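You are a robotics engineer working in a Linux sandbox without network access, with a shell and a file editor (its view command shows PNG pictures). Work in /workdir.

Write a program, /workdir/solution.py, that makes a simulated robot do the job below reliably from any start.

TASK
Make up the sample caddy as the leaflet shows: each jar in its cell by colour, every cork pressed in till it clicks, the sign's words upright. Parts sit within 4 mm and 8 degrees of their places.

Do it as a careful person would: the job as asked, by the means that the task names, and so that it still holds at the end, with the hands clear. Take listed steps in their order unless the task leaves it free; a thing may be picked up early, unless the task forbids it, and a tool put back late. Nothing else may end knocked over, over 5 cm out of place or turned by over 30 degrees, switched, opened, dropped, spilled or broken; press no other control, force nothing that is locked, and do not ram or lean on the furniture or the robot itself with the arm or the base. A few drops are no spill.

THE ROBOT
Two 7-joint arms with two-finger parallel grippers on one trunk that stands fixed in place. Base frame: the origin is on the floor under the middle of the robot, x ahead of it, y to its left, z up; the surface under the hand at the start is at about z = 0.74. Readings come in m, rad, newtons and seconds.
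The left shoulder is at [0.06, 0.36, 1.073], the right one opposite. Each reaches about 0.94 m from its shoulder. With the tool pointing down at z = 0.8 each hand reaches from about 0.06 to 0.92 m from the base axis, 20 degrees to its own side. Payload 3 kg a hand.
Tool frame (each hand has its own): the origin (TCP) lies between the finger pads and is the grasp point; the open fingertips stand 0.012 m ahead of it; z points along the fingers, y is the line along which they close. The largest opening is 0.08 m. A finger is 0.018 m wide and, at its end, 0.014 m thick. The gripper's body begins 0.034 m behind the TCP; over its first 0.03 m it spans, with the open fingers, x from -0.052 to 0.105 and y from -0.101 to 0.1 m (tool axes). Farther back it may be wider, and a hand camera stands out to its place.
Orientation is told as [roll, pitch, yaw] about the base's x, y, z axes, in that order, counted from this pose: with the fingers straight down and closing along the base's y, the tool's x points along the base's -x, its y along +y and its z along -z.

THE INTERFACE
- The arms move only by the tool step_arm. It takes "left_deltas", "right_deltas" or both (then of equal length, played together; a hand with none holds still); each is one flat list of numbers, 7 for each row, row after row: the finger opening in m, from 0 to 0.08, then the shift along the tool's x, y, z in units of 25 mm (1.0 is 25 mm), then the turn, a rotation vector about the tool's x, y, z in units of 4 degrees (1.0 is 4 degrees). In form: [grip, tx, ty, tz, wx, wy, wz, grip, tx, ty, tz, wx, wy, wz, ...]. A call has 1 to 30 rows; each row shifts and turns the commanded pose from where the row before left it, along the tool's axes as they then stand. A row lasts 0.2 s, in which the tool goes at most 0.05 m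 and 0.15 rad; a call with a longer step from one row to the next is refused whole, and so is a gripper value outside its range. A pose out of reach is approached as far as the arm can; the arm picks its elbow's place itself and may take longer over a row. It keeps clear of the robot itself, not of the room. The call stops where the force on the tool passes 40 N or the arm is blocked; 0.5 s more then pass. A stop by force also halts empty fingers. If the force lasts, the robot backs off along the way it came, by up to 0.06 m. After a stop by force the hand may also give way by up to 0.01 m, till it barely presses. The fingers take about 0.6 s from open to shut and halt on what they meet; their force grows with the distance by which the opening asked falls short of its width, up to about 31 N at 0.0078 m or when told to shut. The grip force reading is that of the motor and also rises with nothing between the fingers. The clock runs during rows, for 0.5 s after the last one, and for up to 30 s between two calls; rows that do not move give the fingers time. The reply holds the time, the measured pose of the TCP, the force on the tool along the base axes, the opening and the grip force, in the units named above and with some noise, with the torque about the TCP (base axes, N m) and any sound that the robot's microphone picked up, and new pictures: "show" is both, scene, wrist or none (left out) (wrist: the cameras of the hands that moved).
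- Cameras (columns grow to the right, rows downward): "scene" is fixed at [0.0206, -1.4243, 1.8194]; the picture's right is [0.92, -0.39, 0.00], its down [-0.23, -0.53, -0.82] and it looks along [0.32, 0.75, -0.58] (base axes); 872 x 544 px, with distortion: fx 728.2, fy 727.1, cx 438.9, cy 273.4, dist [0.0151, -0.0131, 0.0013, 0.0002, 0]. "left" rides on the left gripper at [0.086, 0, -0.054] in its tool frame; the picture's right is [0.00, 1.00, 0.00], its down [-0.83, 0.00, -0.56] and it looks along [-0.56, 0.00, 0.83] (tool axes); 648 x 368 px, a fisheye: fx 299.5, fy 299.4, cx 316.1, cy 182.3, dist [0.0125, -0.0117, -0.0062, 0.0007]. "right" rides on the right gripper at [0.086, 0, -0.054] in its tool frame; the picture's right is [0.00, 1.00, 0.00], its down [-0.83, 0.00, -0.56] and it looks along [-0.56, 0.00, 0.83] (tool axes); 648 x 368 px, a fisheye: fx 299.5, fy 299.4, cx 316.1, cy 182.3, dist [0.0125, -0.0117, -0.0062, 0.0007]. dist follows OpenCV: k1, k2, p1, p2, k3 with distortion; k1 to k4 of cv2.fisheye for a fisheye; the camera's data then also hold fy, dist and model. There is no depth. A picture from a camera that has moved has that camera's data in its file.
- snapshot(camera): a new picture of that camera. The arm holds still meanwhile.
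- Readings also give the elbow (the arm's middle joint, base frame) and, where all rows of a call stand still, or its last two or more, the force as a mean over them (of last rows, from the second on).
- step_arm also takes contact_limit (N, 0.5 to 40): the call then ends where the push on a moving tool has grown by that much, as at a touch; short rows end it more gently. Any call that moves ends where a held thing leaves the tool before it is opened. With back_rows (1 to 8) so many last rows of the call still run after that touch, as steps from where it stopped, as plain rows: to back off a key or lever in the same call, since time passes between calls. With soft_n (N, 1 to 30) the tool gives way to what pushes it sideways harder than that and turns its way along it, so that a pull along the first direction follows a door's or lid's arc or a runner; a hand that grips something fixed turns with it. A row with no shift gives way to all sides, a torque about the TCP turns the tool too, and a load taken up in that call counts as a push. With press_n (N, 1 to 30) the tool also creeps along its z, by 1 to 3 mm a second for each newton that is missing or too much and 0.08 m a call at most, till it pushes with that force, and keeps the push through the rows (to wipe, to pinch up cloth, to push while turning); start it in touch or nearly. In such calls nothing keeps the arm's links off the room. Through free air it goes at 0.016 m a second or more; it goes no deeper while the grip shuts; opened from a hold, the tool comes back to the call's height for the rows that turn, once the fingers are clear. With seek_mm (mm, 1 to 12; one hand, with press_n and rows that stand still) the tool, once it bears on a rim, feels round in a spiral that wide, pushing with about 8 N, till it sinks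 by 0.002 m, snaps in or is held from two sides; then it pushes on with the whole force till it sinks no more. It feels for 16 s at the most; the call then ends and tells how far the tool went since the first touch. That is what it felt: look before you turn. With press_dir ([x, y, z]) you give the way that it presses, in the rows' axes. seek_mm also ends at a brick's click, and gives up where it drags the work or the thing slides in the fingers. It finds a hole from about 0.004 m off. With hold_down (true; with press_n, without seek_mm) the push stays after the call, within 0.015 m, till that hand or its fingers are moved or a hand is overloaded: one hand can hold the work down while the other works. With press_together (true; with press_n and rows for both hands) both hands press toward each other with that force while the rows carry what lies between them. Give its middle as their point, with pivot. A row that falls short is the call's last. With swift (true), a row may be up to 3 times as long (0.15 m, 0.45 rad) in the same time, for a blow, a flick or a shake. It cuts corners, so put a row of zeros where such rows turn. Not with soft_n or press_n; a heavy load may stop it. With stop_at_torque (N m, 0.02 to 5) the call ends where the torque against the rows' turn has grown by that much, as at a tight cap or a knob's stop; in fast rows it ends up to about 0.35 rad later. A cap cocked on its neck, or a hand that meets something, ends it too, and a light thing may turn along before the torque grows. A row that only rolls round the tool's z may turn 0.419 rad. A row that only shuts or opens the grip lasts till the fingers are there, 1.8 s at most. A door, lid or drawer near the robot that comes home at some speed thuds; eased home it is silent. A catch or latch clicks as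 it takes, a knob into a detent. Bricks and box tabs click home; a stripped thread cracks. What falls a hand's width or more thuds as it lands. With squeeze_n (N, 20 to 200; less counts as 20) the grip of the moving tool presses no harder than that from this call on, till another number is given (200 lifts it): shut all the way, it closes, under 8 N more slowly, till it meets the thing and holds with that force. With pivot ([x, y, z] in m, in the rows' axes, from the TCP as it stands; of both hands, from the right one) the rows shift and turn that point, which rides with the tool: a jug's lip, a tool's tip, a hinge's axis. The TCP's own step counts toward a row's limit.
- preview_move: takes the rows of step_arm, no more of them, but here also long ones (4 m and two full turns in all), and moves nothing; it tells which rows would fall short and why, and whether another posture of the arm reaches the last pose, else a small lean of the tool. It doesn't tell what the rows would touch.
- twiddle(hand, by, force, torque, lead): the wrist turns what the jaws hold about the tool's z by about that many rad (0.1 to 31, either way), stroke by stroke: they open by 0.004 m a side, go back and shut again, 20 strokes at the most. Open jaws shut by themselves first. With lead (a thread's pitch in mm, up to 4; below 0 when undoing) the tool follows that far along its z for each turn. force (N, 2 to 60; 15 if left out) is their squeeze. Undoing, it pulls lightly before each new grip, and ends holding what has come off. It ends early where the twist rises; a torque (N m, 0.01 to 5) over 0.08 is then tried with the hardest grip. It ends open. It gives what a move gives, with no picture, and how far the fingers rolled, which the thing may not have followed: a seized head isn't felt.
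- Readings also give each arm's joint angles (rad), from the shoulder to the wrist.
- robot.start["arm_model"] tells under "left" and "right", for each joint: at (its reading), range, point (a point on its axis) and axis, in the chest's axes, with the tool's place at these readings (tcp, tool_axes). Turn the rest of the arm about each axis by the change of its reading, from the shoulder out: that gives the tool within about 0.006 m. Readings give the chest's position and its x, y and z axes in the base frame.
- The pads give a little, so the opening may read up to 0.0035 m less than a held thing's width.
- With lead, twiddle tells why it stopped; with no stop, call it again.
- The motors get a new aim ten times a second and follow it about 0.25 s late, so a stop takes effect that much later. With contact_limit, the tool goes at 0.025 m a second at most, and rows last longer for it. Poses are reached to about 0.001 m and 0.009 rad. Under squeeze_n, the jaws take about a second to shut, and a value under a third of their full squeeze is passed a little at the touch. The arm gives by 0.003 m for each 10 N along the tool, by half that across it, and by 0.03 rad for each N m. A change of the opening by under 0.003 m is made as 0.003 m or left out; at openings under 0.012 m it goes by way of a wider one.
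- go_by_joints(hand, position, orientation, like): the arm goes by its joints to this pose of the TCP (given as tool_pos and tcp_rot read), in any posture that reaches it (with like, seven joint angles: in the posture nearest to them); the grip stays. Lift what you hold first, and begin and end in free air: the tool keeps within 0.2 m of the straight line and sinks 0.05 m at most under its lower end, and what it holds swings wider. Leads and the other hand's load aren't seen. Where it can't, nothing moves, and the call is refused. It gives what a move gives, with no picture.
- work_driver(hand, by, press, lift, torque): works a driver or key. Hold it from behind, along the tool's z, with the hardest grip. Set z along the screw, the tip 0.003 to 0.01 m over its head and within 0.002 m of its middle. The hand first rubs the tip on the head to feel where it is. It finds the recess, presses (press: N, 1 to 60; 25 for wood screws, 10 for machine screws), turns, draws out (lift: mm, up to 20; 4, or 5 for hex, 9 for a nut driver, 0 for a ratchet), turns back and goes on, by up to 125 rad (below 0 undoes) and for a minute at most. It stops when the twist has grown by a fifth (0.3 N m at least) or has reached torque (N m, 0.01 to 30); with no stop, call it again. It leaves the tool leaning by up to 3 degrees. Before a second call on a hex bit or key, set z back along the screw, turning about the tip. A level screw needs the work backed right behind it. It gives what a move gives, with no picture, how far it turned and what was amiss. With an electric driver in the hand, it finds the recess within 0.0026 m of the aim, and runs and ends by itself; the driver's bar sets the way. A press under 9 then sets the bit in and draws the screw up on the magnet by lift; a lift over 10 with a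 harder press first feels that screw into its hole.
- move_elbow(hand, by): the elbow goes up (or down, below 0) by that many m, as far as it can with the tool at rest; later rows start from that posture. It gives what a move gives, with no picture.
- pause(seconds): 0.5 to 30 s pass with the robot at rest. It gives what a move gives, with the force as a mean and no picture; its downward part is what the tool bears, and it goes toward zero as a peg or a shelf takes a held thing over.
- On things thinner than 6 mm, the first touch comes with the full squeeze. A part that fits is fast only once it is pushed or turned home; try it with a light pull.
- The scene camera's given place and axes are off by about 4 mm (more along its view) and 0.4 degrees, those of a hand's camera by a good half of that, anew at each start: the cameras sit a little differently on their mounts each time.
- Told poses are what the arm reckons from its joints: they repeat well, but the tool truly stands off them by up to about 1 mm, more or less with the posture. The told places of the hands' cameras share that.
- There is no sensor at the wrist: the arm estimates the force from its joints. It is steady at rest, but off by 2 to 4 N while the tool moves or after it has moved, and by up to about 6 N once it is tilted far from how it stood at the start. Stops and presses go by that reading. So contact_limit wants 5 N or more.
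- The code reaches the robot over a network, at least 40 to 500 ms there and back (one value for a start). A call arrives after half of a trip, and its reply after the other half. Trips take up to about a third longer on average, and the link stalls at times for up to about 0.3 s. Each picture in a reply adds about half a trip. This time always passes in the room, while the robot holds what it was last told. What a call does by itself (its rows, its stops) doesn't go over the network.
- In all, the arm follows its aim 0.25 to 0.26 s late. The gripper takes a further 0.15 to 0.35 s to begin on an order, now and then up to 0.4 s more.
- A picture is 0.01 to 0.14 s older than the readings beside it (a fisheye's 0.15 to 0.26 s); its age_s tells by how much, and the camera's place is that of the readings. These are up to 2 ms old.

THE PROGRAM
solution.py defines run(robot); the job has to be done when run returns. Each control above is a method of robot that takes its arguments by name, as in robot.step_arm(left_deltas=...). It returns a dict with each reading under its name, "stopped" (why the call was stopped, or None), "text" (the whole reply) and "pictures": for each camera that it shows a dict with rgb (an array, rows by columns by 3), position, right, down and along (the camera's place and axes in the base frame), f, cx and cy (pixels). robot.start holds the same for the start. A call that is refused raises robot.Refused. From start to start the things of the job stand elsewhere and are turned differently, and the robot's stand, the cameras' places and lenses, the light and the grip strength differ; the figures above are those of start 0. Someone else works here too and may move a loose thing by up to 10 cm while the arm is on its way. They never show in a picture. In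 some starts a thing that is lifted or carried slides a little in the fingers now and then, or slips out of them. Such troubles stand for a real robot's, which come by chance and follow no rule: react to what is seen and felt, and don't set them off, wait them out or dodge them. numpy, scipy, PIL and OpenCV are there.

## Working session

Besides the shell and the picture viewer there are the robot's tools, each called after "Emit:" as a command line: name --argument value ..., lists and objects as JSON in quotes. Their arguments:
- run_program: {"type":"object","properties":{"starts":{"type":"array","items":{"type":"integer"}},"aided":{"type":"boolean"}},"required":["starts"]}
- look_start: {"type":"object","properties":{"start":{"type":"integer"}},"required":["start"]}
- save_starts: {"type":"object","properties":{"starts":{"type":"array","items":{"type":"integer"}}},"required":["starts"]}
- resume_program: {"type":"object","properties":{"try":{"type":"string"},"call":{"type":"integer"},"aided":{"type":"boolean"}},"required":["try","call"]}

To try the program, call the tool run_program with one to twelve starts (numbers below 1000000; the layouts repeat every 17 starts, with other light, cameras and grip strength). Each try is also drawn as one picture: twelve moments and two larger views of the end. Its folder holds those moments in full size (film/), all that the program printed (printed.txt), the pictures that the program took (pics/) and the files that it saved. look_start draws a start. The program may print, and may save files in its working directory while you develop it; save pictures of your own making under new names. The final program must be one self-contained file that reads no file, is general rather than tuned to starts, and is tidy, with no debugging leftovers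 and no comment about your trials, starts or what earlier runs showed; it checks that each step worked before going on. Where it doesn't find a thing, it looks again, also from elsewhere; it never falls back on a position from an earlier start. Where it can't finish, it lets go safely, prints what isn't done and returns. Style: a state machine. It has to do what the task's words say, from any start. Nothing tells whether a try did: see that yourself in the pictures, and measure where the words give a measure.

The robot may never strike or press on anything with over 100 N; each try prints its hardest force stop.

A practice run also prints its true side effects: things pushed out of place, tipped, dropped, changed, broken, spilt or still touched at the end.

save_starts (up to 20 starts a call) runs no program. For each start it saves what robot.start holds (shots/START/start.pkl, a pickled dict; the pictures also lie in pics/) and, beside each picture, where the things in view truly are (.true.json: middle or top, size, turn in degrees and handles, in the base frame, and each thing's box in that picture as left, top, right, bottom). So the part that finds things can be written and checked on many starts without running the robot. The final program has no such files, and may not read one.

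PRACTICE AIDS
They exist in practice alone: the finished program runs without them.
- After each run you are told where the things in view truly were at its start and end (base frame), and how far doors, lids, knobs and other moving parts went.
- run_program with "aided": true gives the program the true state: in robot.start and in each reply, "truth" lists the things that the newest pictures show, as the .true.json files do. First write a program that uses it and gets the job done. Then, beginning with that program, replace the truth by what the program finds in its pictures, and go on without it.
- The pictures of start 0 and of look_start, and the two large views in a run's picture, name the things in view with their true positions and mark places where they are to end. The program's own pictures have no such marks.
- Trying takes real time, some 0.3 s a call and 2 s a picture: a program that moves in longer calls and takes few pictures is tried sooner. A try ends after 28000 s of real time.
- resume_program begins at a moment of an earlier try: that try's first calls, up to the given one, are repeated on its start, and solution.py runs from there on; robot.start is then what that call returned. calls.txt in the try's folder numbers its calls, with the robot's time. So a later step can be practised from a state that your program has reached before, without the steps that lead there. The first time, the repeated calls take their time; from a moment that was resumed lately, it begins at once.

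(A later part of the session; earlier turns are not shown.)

```bash
cd /workdir; cat src/h_scene.py src/i_worker.py
```

```text
# ------------------------------------------------------------------ what stands where

class Stage(enum.Enum):
    LOOSE = enum.auto()
    PUT_IN = enum.auto()
    PRESSED = enum.auto()
    DONE = enum.auto()


class Part(Thing):
    """A thing that goes into the caddy: its seat there, and how far above it it first meets a rim."""

    def __init__(self, name, shape, seat, entry, colour=None, in_rack=None):
        super().__init__(name, shape)
        self.seat, self.entry, self.colour, self.in_rack = seat, entry, colour, in_rack
        self.stage = Stage.LOOSE
        self.searches = self.insertions = self.presses = 0


def cell(colour):
    column, row = CELLS[colour]
    x, y = CAVITY_MIDDLE
    return shift(x + (1 - column) * CELL_PITCH, y + (0.5 - row) * CELL_PITCH, CADDY_FLOOR)


class Scene:
    """What is known of the table, and the looks that keep it true."""

    def __init__(self):
        self.caddy, self.rack = Thing("caddy", CADDY), Thing("rack", RACK)
        middle = shift(*CAVITY_MIDDLE, CADDY_FLOOR)
        self.dividers = [Part("long divider", LONG_DIVIDER, middle, 0.030, in_rack=shift(0, -0.045, 0))]
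        for name, side, y in (("first", -1, -0.135), ("second", 1, -0.09)):
            seat = middle @ shift(side * CELL_PITCH / 2, 0, 0) @ turn(Z, -90)
            self.dividers.append(Part(f"{name} short divider", SHORT_DIVIDER, seat, 0.030, in_rack=shift(0, y, 0)))
        self.jars = {colour: Part(f"{colour} jar", JAR, cell(colour), 0.040, colour) for colour in CELLS}
        self.corks = [Part(f"cork of the {colour} jar", CORK, cell(colour) @ ON_JAR, 0.009, colour) for colour in CELLS]
        self.spoon = Part("spoon", SPOON, shift(*SPOON_HOLE, CADDY_FLOOR), 0.030, in_rack=shift(0.15, -0.05, 0))
        self.sign = Part("sign", SIGN, shift(*SLOT_MIDDLE, CADDY_FLOOR), 0.030, in_rack=np.eye(4))
        self.parts = [*self.dividers, *self.jars.values(), *self.corks, self.spoon, self.sign]
        self.loose_corks, self.room, self.boards = [], [], []
        self.area, self.overview = None, []
        self.empty_spots = []

    def bodies(self, *leaving_out):
        """All things of known place, as (shape, pose) pairs."""
        things = [self.caddy, self.rack, *self.parts, *self.loose_corks]
        return [thing.body for thing in things if thing.sure and thing not in leaving_out]

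    def near(self, thing, *leaving_out):
        """The bodies that could hide a thing."""
        return [(shape, pose) for shape, pose in self.bodies(thing, *leaving_out)
                if shape.distance(apply(inverse(pose), thing.centre[None]))[0] < thing.shape.radius + 0.06]

    def ground_under(self, spot, margin):
        """The heights at which something may stand at a spot."""
        inside = -min(JAR_BOARD.distance(apply(inverse(pose), [(*spot[:2], TABLE + 0.004)]))[0]
                      for pose in self.boards + [self.rack.pose])
        return [BOARD] if inside > 0.0039 else [TABLE, BOARD] if inside > -margin else [TABLE]

    def set_caddy(self, pose):
        for part in self.parts:
            if part.stage is not Stage.LOOSE:
                part.pose = pose @ inverse(self.caddy.pose) @ part.pose
        self.caddy.seen_at(pose)

    def set_rack(self, pose):
        self.rack.seen_at(pose)
        for part in self.parts:
            if part.in_rack is not None:
                part.seen_at(pose @ part.in_rack)

    def see_caddy(self, views):
        score, pose = settle(CADDY, self.caddy.pose, views, 0.008, (-2, 0, 2), self.near(self.caddy))
        if score < 0.45:
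            raise self.caddy.missed("is not where it was")
        self.set_caddy(pose)

    def see_rack(self, views):
        score, pose = settle(RACK, self.rack.pose, views, 0.012, (-3, 0, 3), self.near(self.rack))
        if score < 0.4:
            raise self.rack.missed("is not where it was")
        self.set_rack(pose)

    def see_jar(self, jar, views):
        score, pose = find_jar(jar.colour, views, self.area)
        if score > 0.5:
            jar.seen_at(pose)

    def see_corks(self, views):
        """Adds the corks that the pictures show to the loose ones; one is doubted where a hand has found none."""
        def doubted(score, pose):
            return score - 0.08 * sum(np.linalg.norm(apply(pose, CORK.centre) - spot) < 0.02 for spot in self.empty_spots)

        found = distinct((doubted(*cork), cork[1]) for cork in find_corks(views, self.area, self.bodies() + self.room[1:]))
        self.loose_corks += [Thing("cork", CORK, pose) for score, pose in found if score > 0.48]

    def see_round(self, thing, views):
        """Measures a loose jar or cork; tells whether it stands plainly upright."""
        shape, others = thing.shape, self.near(thing)
        ground = lowest([thing.body]) - 0.004
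        score, pose = find_round(shape, thing.centre, views, 0.012, others, ground if ground > BOARD else TABLE)
        if score < 0.53 or colour_share(shape, pose, views, thing.colour if shape is JAR else "tan") < 0.3:
            self.empty_spots.append(thing.centre)
            raise thing.missed("is not where it was")
        centre = apply(pose, shape.centre)
        standing = best(settle(shape, shift(*centre[:2], height), views, 0.006, others=others)
                        for height in self.ground_under(centre, 0.008))
        upright = angle(pose[:3, 2], Z) < 12 and standing[0] > score - 0.06
        thing.seen_at(standing[1] if upright else pose)
        return upright

    def see_load(self, arm, views):
        """The load's pose as the pictures show it; it can slide and swing in the fingers."""
        shape, tool, others = arm.load.shape, arm.pose, self.near(arm.load)

        def refined(poses, reach, freedom):
            pose = search(shape, poses, views, grid(reach, 0.001) @ tool[:3, :3].T, others)[1]
            pose = fit(shape, pose, views, np.array(freedom), tool[:3, :3], others)
            return match(shape, pose, views, others=others)[0], pose

        score, pose = refined([tool @ arm.hold], (0.003, 0.002, 0), (0.002, 0.001, 0.0007, 0.3, 0.7, 0.3))
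        lateral = shift(0, (inverse(tool) @ pose - arm.hold)[1, 3], 0)
        slid = refined([tool @ lateral @ turn(Y, swing) @ arm.hold for swing in sorted(range(-20, 21, 2), key=abs)],
                       (0.010, 0, 0.012), (0.002, 0.001, 0.002, 0.3, 2, 0.3))
        if slid[0] > score + 0.08:
            score, pose = slid
        if score < 0.3:
            raise Trouble(f"the {arm.load.name} is not seen in the hand")
        return pose


# ------------------------------------------------------------------ skills

class Worker:
    """The moves, looks and grips that the job is made of."""

    def __init__(self, robot):
        self.rig, self.scene = Rig(robot), Scene()
        self.left, self.right = self.rig.arms

    # ---- moving about

    def fixtures(self, *leaving_out):
        """All that a hand could run into, but for the other hand."""
        return self.scene.room + [(JAR_BOARD, pose) for pose in self.scene.boards] + self.scene.bodies(*leaving_out)

    def obstacles(self, arm):
        return self.fixtures(arm.load) + [self.rig.other(arm).hand]

    def arch(self, arm, target, floors):
        """A route up, across and down, no higher than the things in between ask for."""
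        obstacles = self.obstacles(arm)
        for floor in floors:
            tops = [moved(pose, Z * max(0, floor - lowest(arm.bodies(pose)))) for pose in (arm.aim, target)]
            room = [min(gap(body, obstacles) for body in arm.bodies(pose)) for pose in tops[:1] + arm.way(tops, 0.02)]
            if min(room) >= min(0.02, room[0] - 0.002, room[-1] - 0.002):
                break
        return tops + [target]

    def route(self, arm, target):
        """A free route to a pose; the elbow is first swung round if that eases the way."""
        obstacles = self.obstacles(arm)
        route = self.arch(arm, target, (0.80, 0.845, 0.89, 0.925))
        strain = arm.strain(route, obstacles)
        if strain > 0.2:
            high = self.arch(arm, target, (0.89, 0.925))
            eased, swivel = min((arm.strain(high, obstacles, each) + 0.05 * abs(each), each) for each in SWIVELS)
            if eased < strain - 0.15:
                arm.go(high[0])
                arm.swivel_to(swivel)
                route, strain = high[1:], eased
        if strain > 1:
            raise Trouble(f"the {arm.side} arm has no free way")
        return route

    def fly(self, arm, target, look=False):
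        return arm.go(*self.route(arm, target), look=look)

    def park(self, arm):
        spot = tool_pose((0.40, 0.42 * arm.outward - 0.03, 1.02), -60 * arm.outward)
        if np.linalg.norm(origin(arm.aim) - origin(spot)) > 0.03:
            self.fly(arm, spot)

    def make_room(self, arm):
        self.park(self.rig.other(arm))

    # ---- looking

    def viewpoint(self, arm, point, yaws, distance, steeps):
        """A free pose within reach from which the arm's camera has the point well in view."""
        obstacles, blockers = self.obstacles(arm), [self.rig.other(arm).hand]
        around = point + grid((0.04, 0.04, 0), 0.02)
        for farther, steep, yaw, aside in itertools.product((0, 0.04, 0.08, 0.13, 0.2), steeps, yaws, (0, 25, -25)):
            pose = looking_at(point, yaw, distance + farther, steep)
            eye = frame(origin(pose @ arm.camera_in_tool))
            pose = eye @ turn(Z, aside) @ inverse(eye) @ pose
            if (arm.reaches(pose) and origin(pose)[2] < 1.09
                    and arm.imagined_view(pose, blockers).shows(around).mean() > 0.75
                    and min(gap(body, obstacles) for body in arm.bodies(pose)) > 0.03 and arm.fits(pose, obstacles)):
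                return pose
        raise Trouble(f"the {arm.side} hand finds no place to look from")

    def look_at(self, arm, point, yaws=(0, 30, -30), distance=0.2, steeps=(27, 40, 52)):
        return self.fly(arm, self.viewpoint(arm, point, yaws, distance, steeps), look=True)

    def look_about(self, arm, point, distance=0.27):
        """Two looks at a point from different sides."""
        toward = heading(point - arm.shoulder)
        return [view for side in (-1, 1)
                for view in self.look_at(arm, point, [toward + side * off for off in (40, 25, 10, 0)], distance)]

    def look_over(self, manner):
        """Both cameras sweep the table, in one of several manners."""
        near, far, height, yaw, lean = SWEEPS[manner % len(SWEEPS)]
        views = []
        for x, y in ((near, 0.12), (far, 0.12), (far, 0.40), (near, 0.40)):
            targets = {self.left: tool_pose((x, y, height), yaw, lean, 180 + yaw),
                       self.right: tool_pose((x, y - 0.54, height), yaw, lean, 180 + yaw)}
            views += self.rig.travel({arm: self.route(arm, pose) for arm, pose in targets.items()}, look=True)
        return views

    def look_over_side(self, arm, manner):
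        """One camera sweeps its own side and the middle, from lower down."""
        near, far, height, yaw, lean = SWEEPS[manner % len(SWEEPS)]
        arm.opening = 0.08
        return [view for x, y in ((near, 0.02), (far, 0.02), (far + 0.04, 0.36), (near, 0.36))
                for view in self.fly(arm, tool_pose((x, y * arm.outward, height - 0.04), yaw, lean, 180 + yaw), True)]

    def watch(self, arm, part):
        """A look from the idle hand at a part that hovers over the caddy, tied to the caddy's place."""
        watcher, caddy = self.rig.other(arm), self.scene.caddy
        normal = heading(part.pose[:3, 1])
        yaws = [yaw for yaw in (normal + off for off in (-45, 45, 135, -135, -30, 30, -60, 60))
                if math.sin(math.radians(yaw)) * watcher.outward < 0]
        yaws.sort(key=lambda yaw: math.cos(math.radians(yaw)) < 0)
        view, = self.look_at(watcher, apply(part.pose, (0, 0, 0.01)), yaws, 0.22, (52, 40))
        others = self.scene.near(caddy)
        seen = settle(CADDY, caddy.pose, [view], 0.005, others=others)[1]
        seen = fit(CADDY, seen, [view], np.array([0.001] * 3 + [0.1] * 3), others=others)
        view.camera = caddy.pose @ inverse(seen) @ view.camera
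        return view

    # ---- taking

    def can_grasp(self, arm, grasp, opening, thing, least=0.002):
        obstacles = self.fixtures(thing, arm.load)
        return (arm.reaches(grasp, backed(grasp), moved(grasp, 0.04 * Z))
                and all(gap(arm.bodies(backed(grasp, back), opening)[0], obstacles) > least for back in (0, 0.02, 0.05))
                and arm.fits(grasp, obstacles))

    def close_on(self, arm, thing, grasp, widths):
        """Goes from nearby onto the grasp and shuts the fingers."""
        opening = arm.opening
        arm.go(backed(grasp, 0.03))
        there = arm.creep(grasp)
        if there:
            arm.jaws(0.0)
        if not there or not widths[0] < arm.width < widths[1]:
            arm.jaws(opening)
            arm.go(backed(arm.aim))
            raise thing.missed("did not come between the fingers")
        hold = inverse(arm.pose) @ thing.pose
        arm.take(thing, centred_hold(thing.shape, hold) if isinstance(thing, Part) else hold)

    def take_from_rack(self, thing, grip, widths):
        arm, scene = self.right, self.scene
        arm.opening = 0.032
        scene.see_rack(self.look_at(arm, origin(thing.pose @ grip)))
        scene.see_rack(self.fly(arm, backed(thing.pose @ grip), look=True))
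        self.close_on(arm, thing, thing.pose @ grip, widths)

    def draw_out(self, arm, height):
        arm.load.in_rack = None
        if not arm.creep(moved(arm.aim, height * Z), 15):
            raise Trouble(f"the {arm.load.name} does not come free")

    def slide_rack(self, spots):
        """Slides the rack from spot to spot, by its front divider if that is in it, or else by its front rail."""
        arm, scene, rack = self.right, self.scene, self.scene.rack
        self.free(arm)
        if scene.dividers[1].in_rack is not None:
            self.take_from_rack(scene.dividers[1], face_grip((0, 0, 0.033), 180), PLATE_WIDTHS)
        else:
            self.take_from_rack(rack, face_grip((0, -0.135, 0.0135), 180), (0.012, 0.022))
        arm.take(rack, inverse(arm.pose) @ rack.pose)
        slid = all(arm.creep(moved(arm.aim, (spot - origin(rack.pose)) * (1, 1, 0)), 20) for spot in spots)
        scene.set_rack(levelled(rack.pose, BOARD))
        arm.release(0.032)
        scene.see_rack(arm.go(backed(arm.aim), look=True))
        if not slid or np.linalg.norm(origin(rack.pose) - spots[-1]) > 0.015:
            raise Trouble("the rack does not slide")

    def round_grip(self, arm, thing, any_grip=True):
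        """The plainest grip by which an arm can take a jar or a cork, or None; at best one that can stand it up."""
        grips = [grip for grip in round_grips(thing.shape, thing.pose) if arm.reaches(thing.pose @ grip)]
        if angle(thing.pose[:3, 2], Z) < 40:
            usual = -45 * arm.outward
            grips.sort(key=lambda grip: angle(grip[:3, 2], -Z)
                       + 0.04 * abs(wrapped(heading(-(thing.pose @ grip)[:3, 0]) - usual)))
        standing = [grip for grip in grips if can_stand(thing.shape, grip)]
        return next((grip for group in [standing] + [grips] * any_grip for least in (0.005, 0.0015) for grip in group
                     if self.can_grasp(arm, thing.pose @ grip, opening_for(thing.shape, grip), thing, least)), None)

    def take_round(self, arm, thing):
        """Measures a jar or a cork from close by, if need be from two sides, and takes it."""
        views = []
        for _ in range(4):
            grip = self.round_grip(arm, thing)
            if grip is None:
                break
            before, opening, arm.opening = thing.pose, opening_for(thing.shape, grip), 0.08
            views = views[-1:] + self.fly(arm, backed(thing.pose @ grip), look=True)
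            if not self.scene.see_round(thing, views) and len(views) < 2:
                toward = heading(-arm.aim[:3, 0])
                views += self.look_at(arm, thing.centre, [toward + off for off in (60, -60, 40, -40, 20, -20, 0)], 0.17)
                self.scene.see_round(thing, views)
                continue
            thing.pose = spun_like(thing.pose, before)
            if (angle(thing.pose[:3, 2], before[:3, 2]) < 12
                    and self.can_grasp(arm, thing.pose @ grip, opening, thing, 0.0005)):
                arm.opening = opening
                self.close_on(arm, thing, thing.pose @ grip, (0.019, opening - 0.012))
                return
        raise Trouble(f"the {thing.name} offers no grip")

    def pass_sign(self, taker):
        """Hands the sign over; it stays in whichever hand is idle until its turn comes."""
        giver, sign = self.rig.other(taker), self.scene.sign
        self.park(taker)
        self.fly(giver, shift(0.46, 0, 0.90) @ turn(Z, -90) @ inverse(giver.hold))
        taker.opening = 0.03
        views = self.look_at(taker, sign.centre, [-yaw * taker.outward for yaw in (45, 30, 60)])
        poses = [giver.pose @ turn(Y, swing) @ giver.hold for swing in range(-20, 21, 2)]
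        pose = search(SIGN, poses, views, grid((0.002, 0.012, 0.012), 0.002))[1]
        pose = fit(SIGN, pose, views, np.array([0.002, 0.003, 0.003, 2, 0.3, 0.3]))
        if match(SIGN, pose, views)[0] < 0.35:
            raise Trouble("the sign is not seen in the hand")
        giver.take(sign, inverse(giver.pose) @ pose)
        grasp = pose @ sign_grip(taker.outward)
        taker.go(backed(grasp, 0.1))
        self.close_on(taker, sign, grasp, PLATE_WIDTHS)
        giver.release(0.03)
        giver.go(backed(giver.aim))

    def free(self, arm):
        """Makes an arm ready for work."""
        if arm.load is self.scene.sign:
            self.pass_sign(self.rig.other(arm))
        self.make_room(arm)

    # ---- putting

    def set_down(self, arm):
        """Sets the load down on a free spot: upright or nearly so if the hand can get it there, or else lying."""
        scene, thing = self.scene, arm.load
        spots = free_spots(scene.overview, (0.32, 0.62, -0.5, 0.5), (0.035, 0.035), (0.45, 0.27 * arm.outward))
        spots = [spot for spot in spots[::7][:150] if gap((JAR, frame(spot)), scene.bodies(thing)) > 0.045][::3][:4]
        obstacles = self.obstacles(arm)
        axis = (turn(Y, 180) @ arm.hold)[:3, 2]
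        for tilt, spot in itertools.product((0, 5, 10, 15, 20, 25, 90, 105, 120), spots):
            tool = turn(unit(np.cross(axis, Z)), angle(axis, Z) - tilt) @ turn(Y, 180)
            tool = moved(tool, -apply(tool @ arm.hold, thing.shape.centre) * (1, 1, 0)
                         - Z * lowest([(thing.shape, tool @ arm.hold)]))
            for pose in sorted((frame(spot) @ turn(Z, yaw) @ tool for yaw in range(0, 360, 30)), key=arm.effort):
                if (arm.reaches(pose, backed(pose)) and gap(arm.bodies(pose, arm.width + 0.012)[0], obstacles) > 0.003
                        and arm.fits(pose, obstacles)):
                    self.fly(arm, moved(pose, 0.015 * Z))
                    arm.creep(moved(pose, -0.001 * Z), 6)
                    arm.release(arm.width + 0.012)
                    arm.go(backed(arm.aim, 0.07))
                    thing.seen_at(frame(spot) if tilt < 45 else thing.pose)
                    return
        raise Trouble(f"there is no place to set the {thing.name} down")

    def seat_of(self, arm, part):
        """The part's seat in the caddy, or None; a round part is turned so that the hand has the most room."""
        if part.shape not in (JAR, CORK):
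            return part.seat
        if angle(arm.hold[:3, 2], -Z) > 25:
            return None
        obstacles = self.fixtures(part, self.scene.jars[part.colour])
        options = []
        for spin in range(0, 360, 15):
            seat = part.seat @ turn(Z, spin)
            tool = self.scene.caddy.pose @ seat @ inverse(arm.hold)
            if arm.reaches(tool, moved(tool, 0.06 * Z)):
                room = gap(arm.bodies(tool, arm.width + 0.008)[0], obstacles)
                if room > -0.001:
                    options.append((0.0003 * arm.effort(tool) - min(room, 0.003), spin, seat, tool))
        return next((seat for _, _, seat, tool in sorted(options) if arm.fits(tool, obstacles)), None)

    def hover(self, arm, part, seat, watched):
        """Holds the part over its seat, measures it and the caddy, and gives the tool's pose with the part home."""
        scene = self.scene
        views = self.fly(arm, scene.caddy.pose @ shift(0, 0, part.entry + 0.03) @ seat @ inverse(arm.hold), look=True)
        scene.see_caddy(views)
        pose = scene.see_load(arm, views)
        slide = apply(inverse(arm.pose) @ pose, part.shape.centre) - apply(arm.hold, part.shape.centre)
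        if watched or math.hypot(slide[0], slide[2]) > 0.0015:
            pose = scene.see_load(arm, views + [self.watch(arm, part)])
        arm.take(part, inverse(arm.pose) @ pose)
        return scene.caddy.pose @ seat @ inverse(arm.hold)

    def line_up(self, arm, pose):
        """Comes down to just over a pose, in steps that each make up for the last one's miss."""
        for above in (0.012, 0.007, 0.003):
            arm.steer(moved(pose, above * Z))

    def start_in_slot(self, arm, part, home):
        """Starts a plate in its slot: one corner first, then along to the slot's end, then level."""
        end = np.sign(origin(inverse(arm.hold))[0]) * part.shape.length / 2
        on_rim = moved(home, part.entry * Z) @ arm.hold

        def tool(along, aside, depth, tilt):
            corner = shift(end + np.sign(end) * along, aside, -depth)
            return on_rim @ corner @ turn(Y, np.sign(end) * tilt) @ shift(-end, 0, 0) @ inverse(arm.hold)

        self.line_up(arm, tool(-0.004, 0, 0, 5))
        for aside in np.array([0, 6, -6, 12, -12, 3, -3, 9, -9, 18, -18, 15, -15]) / 1e4:
            arm.steer(tool(-0.004, aside, -0.002, 5))
            if arm.creep(moved(arm.aim, -0.008 * Z), 6, 0.0012):
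                break
            arm.go(moved(arm.aim, origin(tool(-0.004, aside, -0.005, 5)) - origin(arm.pose)))
        else:
            raise Trouble(f"the {part.name} does not find its slot")
        found = inverse(tool(-0.004, aside, 0.006, 5)) @ arm.aim
        for tilt in (5, 2.5, 0):
            arm.creep(tool(0.0012, aside, 0.006, tilt) @ found, 12, 0.002)

    def sink(self, arm, home, lowest_height, enough):
        """Lowers the held part to `lowest_height` above its seat, feeling for the way in if it stops over `enough`."""
        def height():
            return origin(arm.pose)[2] - origin(home)[2]
        arm.creep(moved(arm.aim, Z * (lowest_height - height())), 6)
        if height() > enough:
            arm.press(10, seek_mm=3)
        if height() > enough:
            raise Trouble(f"the {arm.load.name} does not go in")

    def tamp(self, arm, part, force):
        """Presses on a part's top with shut fingers; gives the top's height over its due one."""
        def on_top():
            top = apply(self.scene.caddy.pose @ part.seat, (0, 0, part.shape.height))
            return tool_pose(top + FINGERTIPS * Z, heading(-arm.aim[:3, 0]))

        self.scene.see_caddy(self.fly(arm, moved(on_top(), Z * 0.035), look=True))
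        over = on_top()
        arm.jaws(0.0)
        arm.creep(moved(over, Z * -0.003), 6)
        arm.press(force, rows=8)
        if part.shape is CORK and not self.rig.clicked:
            arm.creep(moved(arm.aim, Z * -0.006), 10)
        height = origin(arm.pose)[2] - origin(over)[2]
        arm.go(moved(arm.aim, Z * 0.05))
        return height
```

```bash
cd /workdir; cat src/j_job.py; cat dev/hook.py
```

```text
# ------------------------------------------------------------------ the job

class State(enum.Enum):
    """Each state is run by the method of Job that bears its name."""
    SURVEY = enum.auto()
    BRING_CADDY = enum.auto()
    CALIBRATE = enum.auto()
    FETCH_RACK = enum.auto()
    LIFT_SIGN = enum.auto()
    CHOOSE = enum.auto()
    FIND = enum.auto()
    PICK_CORK = enum.auto()
    MAKE_WAY = enum.auto()
    TAKE = enum.auto()
    STAND_UP = enum.auto()
    INSERT = enum.auto()
    PRESS = enum.auto()
    CHECK = enum.auto()
    RETURN_RACK = enum.auto()
    RECOVER = enum.auto()
    GIVE_UP = enum.auto()
    FINISH = enum.auto()
    END = enum.auto()


class Job(Worker):
    WORK_SPOT = (0.40, 0.02)
    RACK_WITHIN = 0.845
    PATIENCE = 10

    def __init__(self, robot):
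        super().__init__(robot)
        self.part, self.arm = None, self.right
        self.rack_trail, self.surveys = [], 0
        self.resume, self.troubles, self.given_up = None, collections.Counter(), set()

    def run(self):
        state = State.SURVEY
        while state is not State.END:
            try:
                state = getattr(self, state.name.lower())()
            except Trouble as trouble:
                state = self.after(trouble, state)

    def after(self, trouble, state):
        """The state that follows a trouble."""
        if state in (State.SURVEY, State.BRING_CADDY, State.CALIBRATE):
            self.resume = State.SURVEY
        elif state in (State.FETCH_RACK, State.LIFT_SIGN, State.RETURN_RACK):
            self.resume = state
        elif state is not State.RECOVER:
            self.resume = State.CHOOSE
        self.troubles[self.resume, self.part] += 1
        if self.troubles[self.resume, self.part] <= self.PATIENCE:
            return State.RECOVER
        print(f"Giving up: {trouble}.")
        return State.GIVE_UP if self.resume is State.CHOOSE and state is not State.GIVE_UP else State.FINISH

    def holder(self, thing):
        return next((arm for arm in self.rig.arms if arm.load is thing), None)

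    def idle_arm(self, point):
        """Of the hands that are empty, the one whose shoulder is nearest to a point."""
        return min(self.rig.arms, key=lambda arm: (arm.load is not None, np.linalg.norm(arm.shoulder - point)))

    def usual_arms(self, thing):
        """Jars stand on the left and all else on the right."""
        return (self.left, self.right) if thing.shape is JAR else (self.right, self.left)

    # ---- making ready

    def survey(self):
        scene = self.scene
        scene.overview = views = self.look_over(self.surveys)
        self.surveys += 1
        scene.area = find_table(views)
        if scene.area is None:
            raise Trouble("the table is not seen")
        (rack_score, rack), (board_score, board) = find_boards(views, scene.area)
        caddy_score, caddy = find_caddy(views, scene.area)
        if rack_score < 0.45 or caddy_score < 0.55:
            raise Trouble("the caddy or the rack is not seen")
        scene.set_rack(rack)
        scene.set_caddy(caddy)
        self.rack_trail = [origin(rack)]
        scene.room = find_room(views, scene.area, origin(rack)[0] + 0.015)
        scene.boards = [board] if board_score > 0.4 else []
        for jar in scene.jars.values():
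            scene.see_jar(jar, views)
        return State.BRING_CADDY

    def work_place(self):
        """A free place for the caddy, near the middle and well away from jars that lie."""
        scene = self.scene
        for room in ((0.08, 0.125), (0.072, 0.108)):
            spots = free_spots(scene.overview, (0.30, 0.56, -0.36, 0.36), room, self.WORK_SPOT)
            if len(spots):
                cost = np.linalg.norm(spots[:, :2] - self.WORK_SPOT, axis=1)
                for jar in scene.jars.values():
                    if jar.sure and angle(jar.pose[:3, 2], Z) > 40:
                        cost += 2 * np.maximum(0, 0.14 - CADDY.distance(apply(turn(Z, 90), jar.centre - spots)))
                return frame(spots[cost.argmin()]) @ turn(Z, -90)
        raise Trouble("there is no room for the caddy")

    def bring_caddy(self):
        """Sets the caddy down where both hands reach it, with the sign's slot at the back."""
        scene, caddy = self.scene, self.scene.caddy
        if (abs(wrapped(heading(caddy.pose[:3, 0]) + 90)) < 10 and origin(caddy.pose)[0] < 0.47
                and abs(origin(caddy.pose)[1]) < 0.15):
            return State.CALIBRATE
        goal = self.work_place()
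        options = []
        for arm, wall, flip, tilt in itertools.product(self.rig.arms, (-0.060, 0.0525), (0, 180), (0, 15, -15)):
            grip = face_grip((0.008, wall, CADDY_TOP - 0.008), flip, tilt)
            if arm.reaches(goal @ grip) and self.can_grasp(arm, caddy.pose @ grip, 0.05, caddy):
                options.append((-abs(tilt) - 100 * max(0.68, arm.stretch(caddy.pose @ grip))
                                - 0.01 * arm.wrist_turn(goal @ grip), (arm, grip)))
        if not options:
            raise Trouble("the caddy offers no grip")
        arm, grip = best(options)[1]
        self.make_room(arm)
        arm.opening = 0.05
        scene.see_caddy(self.fly(arm, backed(caddy.pose @ grip, 0.09), look=True))
        self.close_on(arm, caddy, caddy.pose @ grip, (0.006, 0.028))
        start, end = arm.aim, goal @ inverse(arm.hold)
        across = moved(start, origin(goal) - origin(caddy.pose))
        for height in (0.042, 0.08):
            route = [moved(pose, height * Z) for pose in (start, across, end)]
            if min(gap((CADDY, pose @ arm.hold), scene.bodies(caddy)) for pose in arm.way(route, 0.02)) > 0.008:
                break
        arm.creep(route[0], 30)
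        arm.go(*route[1:], moved(end, 0.012 * Z), step=0.025)
        arm.creep(moved(end, -0.001 * Z), 14)
        arm.release(0.05)
        arm.go(backed(arm.aim))
        scene.set_caddy(goal)
        return State.CALIBRATE

    def calibrate(self):
        """Each camera learns how it sits on its hand, from three looks at the caddy."""
        scene, caddy = self.scene, self.scene.caddy
        for arm in sorted(self.rig.arms, key=lambda each: np.linalg.norm(origin(each.aim) - caddy.centre)):
            self.make_room(arm)
            arm.opening = 0.08
            views = []
            for yaw in (150, 75, -10):
                views += self.fly(arm, looking_at(apply(caddy.pose, (0, 0, CADDY_TOP)), -yaw * arm.outward, 0.17), True)
            rough = settle(CADDY, caddy.pose, views, 0.012, (-3, 0, 3))[1]
            mount, pose = fit_mount(CADDY, rough, views)
            if min(match(CADDY, pose, [view])[0] for view in views) < 0.72:
                raise Trouble("the looks at the caddy disagree")
            arm.mount = mount
            scene.set_caddy(pose)
        return State.FETCH_RACK

    def fetch_rack(self):
        """Draws the rack near if the sign stands out of reach."""
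        spot = origin(self.scene.rack.pose)
        if spot[0] > self.RACK_WITHIN:
            self.slide_rack([np.r_[self.RACK_WITHIN - 0.01, spot[1:]]])
        return State.LIFT_SIGN

    def lift_sign(self):
        """The sign stands in the way of a hand that takes the dividers, so it is picked up early."""
        sign = self.scene.sign
        if sign.in_rack is not None:
            self.make_room(self.right)
            self.take_from_rack(sign, sign_grip(self.right.outward), PLATE_WIDTHS)
            self.draw_out(self.right, 0.035)
        return State.CHOOSE

    # ---- a part's way into the caddy

    def choose(self):
        waiting = (part for part in self.scene.parts if part.stage is not Stage.DONE and part not in self.given_up)
        self.part = part = next(waiting, None)
        if part is None:
            return State.RETURN_RACK
        if self.holder(part):
            self.arm = self.holder(part)
            return State.INSERT
        if part.stage is not Stage.LOOSE:
            return State.PRESS
        if part.sure or part.in_rack is not None:
            return State.TAKE
        return State.PICK_CORK if part.shape is CORK and part.pose is None and self.scene.loose_corks else State.FIND

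    def find(self):
        """Looks for the part: first about the place where it was, then over the table, each time from elsewhere."""
        scene, part = self.scene, self.part
        if part.pose is not None:
            spot, part.pose = np.r_[part.centre[:2], TABLE + 0.02], None
            arm = self.idle_arm(spot)
            self.make_room(arm)
            arm.opening = 0.08
            views = self.look_about(arm, spot)
        else:
            arm = self.usual_arms(part)[part.searches % 3 == 2]
            self.free(arm)
            part.searches += 1
            views = self.look_over_side(arm, part.searches - 1)
        if part.shape is JAR:
            scene.see_jar(part, views)
        elif part.shape is CORK:
            scene.see_corks(views)
        if not part.sure and not (part.shape is CORK and scene.loose_corks):
            raise Trouble(f"the {part.name} is not found")
        return State.CHOOSE

    def pick_cork(self):
        """Any cork fits any jar, so the likeliest one that can be gripped comes next."""
        corks = self.scene.loose_corks
        for arm, cork in itertools.product(self.usual_arms(self.part), corks):
            if self.round_grip(arm, cork) is not None:
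                corks.remove(cork)
                self.part.seen_at(cork.pose)
                return State.TAKE
        return State.MAKE_WAY

    def make_way(self):
        """Draws the rack nearer, to get at a cork that lies on it or behind it."""
        scene, arm = self.scene, self.right
        cork = scene.loose_corks.pop(0)
        self.free(arm)
        scene.see_round(cork, self.look_about(arm, cork.centre, 0.2))
        if self.round_grip(arm, cork) is not None:
            scene.loose_corks.insert(0, cork)
            return State.PICK_CORK
        start = origin(scene.rack.pose)
        for nearer, aside in itertools.product((0.06, 0.045, 0.03), (0, 0.04, 0.08, 0.12)):
            trail = [start, start - aside * Y, start - aside * Y - nearer * X]
            if gap((RACK, placed(scene.rack.pose, trail[-1])), [scene.caddy.body]) > 0.003:
                break
        else:
            raise Trouble("a cork is out of reach")
        if gap(cork.body, [scene.rack.body]) > 0.045:
            raise Trouble("a cork is out of reach")
        self.rack_trail += trail[:-1]
        self.slide_rack(trail[1:])
        scene.loose_corks, self.part.pose = [], cork.pose
        return State.FIND

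    def take(self):
        scene, part = self.scene, self.part
        if part.in_rack is not None:
            self.arm = arm = self.right
            self.free(arm)
            if part is scene.spoon:
                self.take_from_rack(part, face_grip((0, 0, 0.094), 180), (0.002, 0.013))
            else:
                self.take_from_rack(part, face_grip((0, 0, 0.037), 180), PLATE_WIDTHS)
            self.draw_out(arm, 0.035 if part is scene.spoon else 0.02)
        elif part.shape in (JAR, CORK):
            arm = next((each for each in self.usual_arms(part) if self.round_grip(each, part) is not None), None)
            if arm is None and part.shape is CORK:
                scene.loose_corks.insert(0, Thing("cork", CORK, part.pose))
                part.pose, part.sure = None, False
                return State.PICK_CORK
            if arm is None:
                raise part.missed("is out of reach")
            self.arm = arm
            self.free(arm)
            self.take_round(arm, part)
        else:
            arm, grasp = self.arm, part.pose @ face_grip((0, 0, part.shape.height - 0.003), 180)
            arm.opening = 0.02
            self.fly(arm, backed(grasp))
            self.close_on(arm, part, grasp, (0.001, 0.013))
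            self.draw_out(arm, 0.035)
        return State.INSERT

    def stand_up(self):
        """A jar or a cork that is held aslant is set down, to be taken anew from above."""
        self.set_down(self.arm)
        return State.TAKE

    def insert(self):
        scene, arm, part = self.scene, self.arm, self.part
        self.make_room(arm)
        if part.shape is CORK:
            part.seat = inverse(scene.caddy.pose) @ scene.jars[part.colour].pose @ ON_JAR
        seat = self.seat_of(arm, part)
        if seat is None:
            return State.STAND_UP
        home = self.hover(arm, part, seat, watched=part is scene.sign or part.insertions % 2 == 1)
        part.insertions, part.presses, self.rig.clicked = part.insertions + 1, 0, False
        if part is scene.sign:
            self.start_in_slot(arm, part, home)
        else:
            self.line_up(arm, moved(home, part.entry * Z))
        self.sink(arm, home, *DEPTHS[part.shape])
        arm.release(arm.width + 0.01)
        part.stage = Stage.PUT_IN
        arm.go(moved(arm.aim, 0.05 * Z))
        return State.PRESS

    def press(self):
        """Dividers and corks are pressed home; the other parts sink by their weight."""
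        part = self.part
        if part.stage is Stage.PUT_IN and part.shape in (LONG_DIVIDER, SHORT_DIVIDER, CORK):
            part.presses += 1
            height = self.tamp(self.arm, part, 30 if part.shape is CORK else 10 * part.presses)
            part.pose = moved(self.scene.caddy.pose @ part.seat, height * Z)
            if height < -0.004:
                part.stage = Stage.LOOSE
                raise part.missed("is not in its place")
            if height > 0.0025 or (part.shape is CORK and not self.rig.clicked and part.presses < 3):
                part.stage = Stage.PUT_IN if part.presses < 3 else Stage.LOOSE
                raise Trouble(f"the {part.name} is not home")
        part.stage = Stage.PRESSED
        return State.CHECK

    def check(self):
        """Looks whether the part sits in its place."""
        scene, arm, part = self.scene, self.arm, self.part
        arm.opening = 0.08
        part.pose = scene.caddy.pose @ part.seat
        for yaws in ((-40, -20, 0), (20, 40, 0), (-90, -110, -70)):
            views = self.look_at(arm, part.centre, [yaw * arm.outward for yaw in yaws], 0.17)
            scene.see_caddy(views)
            score, pose = settle(part.shape, part.pose, views, 0.004, others=scene.near(part))
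            if score > 0.45:
                part.pose, part.stage = pose, Stage.DONE
                return State.CHOOSE
        part.stage = Stage.LOOSE
        raise part.missed("is not in its place")

    # ---- troubles, and the end

    def recover(self):
        """Gets the hands clear, and looks anew for the caddy or the rack if they have moved."""
        scene = self.scene
        for arm in self.rig.arms:
            if arm.load in (scene.caddy, scene.rack):
                arm.creep(moved(arm.aim, Z * (TABLE - lowest([arm.load.body]) - 0.002)), 14)
                arm.release(0.032)
            if origin(arm.aim)[2] < 0.93:
                arm.creep(moved(arm.aim, 0.05 * Z), 25)
        if self.resume is not State.SURVEY:
            for thing, height, update in ((scene.caddy, TABLE, scene.set_caddy), (scene.rack, BOARD, scene.set_rack)):
                if not thing.sure:
                    arm = self.idle_arm(thing.centre)
                    self.make_room(arm)
                    score, pose = scan(thing.shape, levelled(thing.pose, height), self.look_about(arm, thing.centre))
                    if score < 0.35:
                        raise Trouble(f"the {thing.name} is not found")
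                    update(pose)
        return self.resume

    def give_up(self):
        """Leaves a part out, and a jar's cork with it, and goes on with the rest."""
        self.given_up |= {self.part} | {cork for cork in self.scene.corks if cork.colour == self.part.colour}
        if self.holder(self.part):
            self.set_down(self.holder(self.part))
        return State.CHOOSE

    def return_rack(self):
        if np.linalg.norm(self.rack_trail[0] - origin(self.scene.rack.pose)) > 0.02:
            self.slide_rack(self.rack_trail[::-1])
        return State.FINISH

    def finish(self):
        missing = [part.name for part in self.scene.parts if part.stage is not Stage.DONE]
        if missing:
            print("Not done:", ", ".join(missing))
        for arm in self.rig.arms:
            with contextlib.suppress(Trouble):
                if arm.load:
                    self.set_down(arm)
                self.park(arm)
        return State.END


def run(robot):
    Job(robot).run()
# ---- dev hook (appended to the program while developing)
import sys, os, time, traceback
sys.path.insert(0,'/workdir/dev')
from rec import Rec
_RESUME=None; _LOG=[None]; _T0=time.process_time(); _J=[None]
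def log(*a):
    j=_J[0]; r=j.rig.robot if j else None
    s='[%3d %5.1f c%.0f] '%(getattr(r,'n',0), j.rig.reply['time_s'] if j else 0, time.process_time()-_T0)+' '.join(str(x) for x in a)
    _LOG[0].write(s+'\n'); _LOG[0].flush()
def _f(v,n=1): return '['+' '.join('%.*f'%(n,x) for x in np.ravel(v))+']'
def _p(P): return 'None' if P is None else _f(origin(P)*1000)+' tilt %.1f yaw %.1f'%(angle(P[:3,2],Z),heading(P[:,0]))
def _true(thing):
    j=_J[0]; key={'caddy':'caddy','jar':'jar','cork':'cork','spoon':'spoon','sign':'sign','divider':'divider'}
    k=[v for kk,v in key.items() if kk in thing.name.split(' of ')[0]]
    tr=[t for t in j.rig.reply.get('truth',[]) if k and k[0] in t['name']]
    if not tr: return ''
    t=min(tr,key=lambda t:np.linalg.norm(thing.centre-t['centre'])); d=(thing.centre-t['centre'])*1000
    return ' | vs truth %s tilt %s yaw %s'%(_f(d),t['tilt'],t['yaw']) if np.linalg.norm(d)<40 else ''
def _wrap(owner,name,after=None,before=None):
    f=getattr(owner,name) if not isinstance(owner,dict) else owner[name]
    def g(*a,**k):
        c=before(*a,**k) if before else None
        r=f(*a,**k)
        if after: after(r,c,*a,**k)
        return r
    if isinstance(owner,dict): owner[name]=g
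    else: setattr(owner,name,g)
def _play(r,c,rig,ways,look=False,**o):
    t=rig.reply; ex=[l for l in t['text'].split('\n') if not l.startswith(('time_s','left_','right_','chest','left joints','right joints','pictures','stops so far'))]
    for arm,w in ways.items():
        log('  play',arm.side[0],len(w),'L' if look else '',{k:v for k,v in o.items() if k!='press_dir'} or '',_f(origin(arm.pose)*1000),'err',_f((origin(arm.pose)-origin(arm.aim))*1000),_f(np.degrees(rotation_vector(arm.pose[:3,:3]@arm.aim[:3,:3].T)),2),'w %.1f'%(arm.width*1000),'F',t[arm.side+'_ft_force'],'j3 %.1f'%arm.joints[2],_true(arm.load) if arm.load else '')
    ex=[l[:110].replace('the force on the tool changed by as much as was asked;','TOUCH').split(' the commanded pose')[0] for l in ex if l]
    if ex: log('    TEXT',ex)
_wrap(Rig,'play',_play)
_wrap(globals(),'settle',lambda r,c,shape,pose,*a,**k: log('    settle %.2f'%r[0],_p(r[1]),'moved',_f((origin(r[1])-origin(pose))*1000)))
_wrap(globals(),'find_round',lambda r,c,*a,**k: log('    round %.2f'%r[0],_p(r[1])))
_wrap(globals(),'fit_mount',lambda r,c,*a,**k: log('    mount',_f(origin(r[0])*1000,2),_f(np.degrees(rotation_vector(r[0][:3,:3])),2),_p(r[1])))
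_wrap(globals(),'find_corks',lambda r,c,*a,**k: [log('    cork %.2f'%s,_p(P)) for s,P in r])
def _sl(r,c,j,arm,views,*a,**k):
    d=inverse(c); h=inverse(arm.pose)@r; t=Thing(arm.load.name,arm.load.shape,r); log('  see_load',len(views),t.name,'score %.2f'%match(*t.body,views,others=j.near(arm.load))[0],'slid',_f((apply(h,t.shape.centre)-apply(c,t.shape.centre))*1000),_f(np.degrees(rotation_vector((h@d)[:3,:3]))),_true(t),'| was',_true(arm.load)[11:])
_wrap(Scene,'see_load',_sl,lambda j,arm,*a,**k: arm.hold)
_wrap(Scene,'see_round',lambda r,c,j,t,*a,**k: log('  see_round',t.name,r,_p(t.pose),_true(t)))
_wrap(Scene,'see_caddy',lambda r,c,j,*a,**k: log('  see_caddy',_true(j.caddy)))
_wrap(Arm,'swivel_to',lambda r,c,a,s: log('  swivel',a.side,'%.2f -> %.2f got %.2f'%(c,s,a.joints[2]),_f((origin(a.pose)-origin(a.aim))*1000)),lambda a,s:a.joints[2])
for _n in ('tamp','pass_sign','sink','watch','start_in_slot','set_down','slide_rack'):
    if hasattr(Job,_n): _wrap(Job,_n,lambda r,c,*a,_n=_n,**k: log('  <',_n,r if _n=='tamp' else ''),lambda *a,_n=_n,**k: log('  >',_n))
for _s in State:
    _n=_s.name.lower()
    if hasattr(Job,_n) and _n!='choose': _wrap(Job,_n,None,lambda j,_n=_n: log('==',_n,j.part.name if j.part else ''))
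_ti=Trouble.__init__
def _tinit(s,*a): log('TROUBLE',*a); _ti(s,*a)
Trouble.__init__=_tinit
def run(robot,logfile='log.txt'):
    _LOG[0]=open(logfile,'w')
    j=Job(Rec(robot,_RESUME) if logfile=='log.txt' else robot); _J[0]=j
    try: j.run()
    except Exception:
        log(traceback.format_exc()); print('EXC',traceback.format_exc().splitlines()[-1][:200])
    log('END')
```

```bash
cd /workdir; cat dev/ds.py; echo ------; cat dev/t16.py; echo ------; cat dev/t23.py; echo -----; cat dev/t26.py; echo ----; cat dev/vz.py; ls data; ls dev
```

```text
exec(open('/workdir/dev/vz.py').read())
import types
def _B(bs): return [(globals()[s] if isinstance(s,str) else Blocks(s),p) for s,p in bs]
def _pic(p): return {**p,'rgb':cv2.imdecode(p['rgb'],1)}
def records(kind,runs=None,keep=lambda r:True):
    for f in sorted(glob.glob('/workdir/data/*.pkl')):
        if runs and not any(f.endswith('start%s.pkl'%r) for r in runs): continue
        out,pics=pickle.load(open(f,'rb')); G={s:white_balance(_pic(pics[0,s])) for s in ('left','right')}
        for r in out:
            if r['kind']!=kind or not keep(r): continue
            r=types.SimpleNamespace(**r); vs=[]
            for d in r.views:
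                v=View(_pic(pics[d['key']]),np.eye(4),G[d['key'][1]],_B(d['blockers'])); v.camera=d['camera']; v.truth=d['truth'] or []; v.key=d['key']; vs.append(v)
            r.views=vs
            for k in ('bodies','room','others'):
                if hasattr(r,k): setattr(r,k,_B(getattr(r,k)))
            if hasattr(r,'shape'): r.shape=globals()[r.shape]
            r.tag=r.run[9:]+':%d'%r.n
            yield r
KEY={JAR:'jar',CORK:'cork',SPOON:'spoon',SIGN:'sign',LONG_DIVIDER:'long div',SHORT_DIVIDER:'short div'}
def true_of(shape,centre,views,within=.03):
    tr=[t for t in views[-1].truth if KEY[shape] in t['name']]
    t=min(tr,key=lambda t:np.linalg.norm(centre-t['centre']),default=None)
    return t if t and np.linalg.norm(centre-t['centre'])<within else None
def fv(v,n=1): return '['+' '.join('%5.*f'%(n,x) for x in np.ravel(v))+']'
------
exec(open('/workdir/dev/ds.py').read())
want=sys.argv[1:]; ims=[];lab=[]
for r in records('see_round',runs={w.split(':')[0] for w in want},keep=lambda r:r['run'][9:]+':%d'%r['n'] in want):
    c=apply(r.pose,r.shape.centre); s,P=find_round(r.shape,c,r.views,.012,r.others)
    ims.append(draw(r.views[-1],[(r.shape,P)],2,(160,160),gain=1.1)); lab.append(r.tag+' %.2f %.0f'%(s,angle(P[:3,2],Z))); print(r.tag,c,true_of(r.shape,c,r.views,.1))
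mont(ims,'/workdir/v/a.png',4,1,lab)
------
exec(open('/workdir/dev/why.py').read().split("if __name__")[0])
D=pickle.load(open('/workdir/dev/layouts.pkl','rb'))
def job(k,near=0,aside=0):
    d=D[k]; L=loadn(d['run'],0); j=Job(R0(unpack(L[0][2]))); sc=j.scene
    sc.room=[(Blocks(b),p) for b,p in d['room']]; sc.boards=d['boards']; sc.area=d['area']
    rk=d['rack']; rk=moved(rk,X*(min(origin(rk)[0],.835)-origin(rk)[0]-near)-aside*Y); sc.set_rack(rk)
    for p in [*sc.dividers,sc.sign]: p.in_rack=None; p.sure=False
    sc.set_caddy(shift(.41,.02,TABLE)@turn(Z,-90)); return j
def cork(x,y,tilt,h,shape=CORK):
    P=turn(Z,h)@turn(Y,tilt); P=moved(P,Z*(TABLE-apply(P,shape.skin)[:,2].min())); return Thing('cork',shape,centred(shape,P,np.array([x,y,0])))
def tell(j,t,arm=None):
    g=j.round_grip(arm or j.right,t)
    if g is None: return '   --   '
    G=t.pose@g; return 'L%02.0f%s%.3f'%(angle(G[:3,2],-Z),'s' if can_stand(t.shape,g) else 't',(arm or j.right).stretch(G))
if __name__=='__main__':
  for k,x,y,tilt,hs in [(3,.893,-.395,0,[0]),(9,.865,-.044,0,[0]),(13,.869,-.369,0,[0]),(10,.907,-.324,0,[0]),(10,.926,-.236,0,[0]),(7,.953,-.436,0,[0]),(7,.953,-.436,62,[166]),(7,.953,-.436,92,[166]),
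      (0,.894,-.285,92,range(0,360,45)),(5,.884,-.381,92,range(0,360,45)),(6,.893,-.421,92,range(0,360,45))]:
    for near,aside in ((0,0),(.1,0)):
        j=job(k,near,aside); t0=time.time()
        print(k,x,y,tilt,near,*[tell(j,cork(x,y,tilt,h)) for h in hs],'%.1fs'%(time.time()-t0))
-----
exec(open('/workdir/dev/ds.py').read())
def sheet(w,lean,h=.40):
    a=math.radians(lean); top=(h*math.sin(a),h*math.cos(a))
    return Blocks([box((.3,.31),(0,w),(0,.01))],path((top[0],0,top[1]),(0,0,0),(0,w,0),(top[0],w,top[1])),.008)
ims=[]
for r in records('see_round',runs=(34,44),keep=lambda r:r['name']=='cork' and (r['run'][9:],r['n']) in (('34',362),('44',370))):
    P0=shift(.863,-.25 if '34' in r.tag else -.195,TABLE)
    for lean in (24,26,28,30,32):
        S=sheet(.43,lean); s,P=settle(S,P0,r.views,.016,(-2,0,2),r.bodies); print(r.tag,lean,round(s,2),origin(P),round(heading(P[:,0]),1))
        if lean==28: ims+=[draw(v,[(S,P)],1,None,1.1,r.bodies) for v in r.views]
D=pickle.load(open('/workdir/dev/layouts.pkl','rb'))
for k in (0,10,13):
    L=loadn(D[k]['run'],4); V=[v for l in L[1:5] for v in views_of(l[2])]; rk=D[k]['rack']; oth=[(RACK,rk),(SIGN,rk)]
    for w in (.41,.42,.425,.43,.435,.44):
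        s,P=settle(sheet(w,28),shift(origin(rk)[0]+.028,origin(rk)[1]+.02,TABLE),V,.024,(0,),oth); print(k,w,round(s,2),origin(P)-origin(rk),round(heading(P[:,0]),1))
mont(ims,'/workdir/v/a.png',2,1)
----
import sys,glob,os,time
sys.path.insert(0,'/workdir'); sys.path.insert(0,'/workdir/dev')
os.environ['OPENBLAS_NUM_THREADS']='1'
for f in sorted(glob.glob('/workdir/src/[a-z]_*.py')): exec(compile(open(f).read(),f,'exec'))
from rec import load,unpack
from mont import mont
np.set_printoptions(precision=4,suppress=True,linewidth=160)
def tpose(r,h): return frame(r[h+'_tool_pos'],Rotation.from_euler('xyz',r[h+'_tcp_rot']).as_matrix()@np.diag([-1.,1,-1]))
GAINS={'left':np.ones(3,np.float32),'right':np.ones(3,np.float32)}
def views_of(r,mounts=None):
    r=unpack(r); bl=[(hand_shape(round(r[h+'_gripper_width']*1000)),tpose(r,h)) for h in ('left','right')]
    out=[]
    for h in ('left','right'):
        if h in (r.get('pictures') or {}):
            v=View(r['pictures'][h],np.eye(4) if mounts is None else mounts[h],GAINS[h],bl); v.side=h; v.tool=tpose(r,h); out.append(v)
    return out
def draw(view,things,scale=2,crop=None,gain=1.3,others=(),rot=True):
    im=cv2.resize(np.clip(view.rgb[:,:,::-1]*gain,0,255).astype(np.uint8),None,fx=scale,fy=scale,interpolation=cv2.INTER_CUBIC)
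    allp=[]
    for shape,pose in things:
        px=view.edges_of(shape,pose,others)[1]; allp.append(px)
        for u in px: cv2.circle(im,tuple(int(x*16) for x in (u+.5)*scale-.5),12,(255,255,0),-1,16,4)
    if crop:
        c=view.project(apply(things[0][1],things[0][0].centre)[None])[0]
        w,h=crop if isinstance(crop,tuple) else (crop,crop)
        im=cv2.getRectSubPix(im,(int(w*scale),int(h*scale)),tuple(float(x) for x in np.round(c*scale)))
    return cv2.rotate(im,cv2.ROTATE_180) if rot else im
def truths(L,i=None):
    out={}
    for l in (L[:5] if i is None else [L[i]]):
        for t in l[2].get('truth',[]):
            if not any(n==t['name'] and np.linalg.norm(np.subtract(c,t['centre']))<.01 for n,c in out): out[(t['name'],tuple(t['centre']))]=t
    return list(out.values())
def ortho(view,z,xr,yr,res=.001,gain=1.2):
    xs=np.arange(xr[1],xr[0],-res); ys=np.arange(yr[1],yr[0],-res)
    P=np.stack(np.meshgrid(xs,ys,[z],indexing='ij'),-1)[:,:,0]
    return np.clip(sample(view.rgb[:,:,::-1].copy(),view.project(P))*gain,0,255).astype(np.uint8)
import pickle
def loadn(run,upto=10**9):
    out=[]
    with open('/workdir/runs/'+run+'/log.pkl','rb') as f:
        while len(out)<=upto:
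            try: l=pickle.load(f)
            except EOFError: break
            if 'refused' not in l[2]: out.append(l)
    for h in GAINS: GAINS[h]=white_balance(unpack(out[0][2])['pictures'][h])
    return out
import re
def mounts_of(run):
    """mounts from the log (order of calibration read from the preceding play line)"""
    L=open('/workdir/runs/'+run+'/log.txt').read().split('\n'); M={}; side=None
    for l in L:
        m=re.search(r'play (\w) ',l)
        if m: side={'l':'left','r':'right'}[m.group(1)]
        m=re.search(r'mount \[(.*?)\] \[(.*?)\]',l)
        if m: M[side]=frame(np.array(m.group(1).split(),float)/1000,rotation(np.radians(np.array(m.group(2).split(),float))))
    return M
013_start1.pkl
013_start16.pkl
013_start2.pkl
013_start3.pkl
014_start34.pkl
014_start35.pkl
014_start38.pkl
014_start40.pkl
014_start41.pkl
014_start42.pkl
014_start44.pkl
014_start45.pkl
014_start46.pkl
014_start47.pkl
014_start48.pkl
014_start49.pkl
D.pkl
__pycache__
armfit.py
base.py
build.sh
ds.py
dump.py
ed.py
fake.py
hook.py
kin.py
kin_stubs.py
lay.py
layouts.pkl
m1.py
p1.py
p2.py
p3.py
p4.py
p5.py
rec.py
resume.sh
sh.sh
sumlog.py
t1.py
t10.py
t11.py
t12.py
t13.py
t14.py
t15.py
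t16.py
t17.py
t18.py
t19.py
t2.py
t20.py
t21.py
t22.py
t23.py
t24.py
t25.py
t26.py
t3.py
t4.py
t5.py
t6.py
t7.py
t8.py
t9.py
tools.py
vz.py
why.py
```

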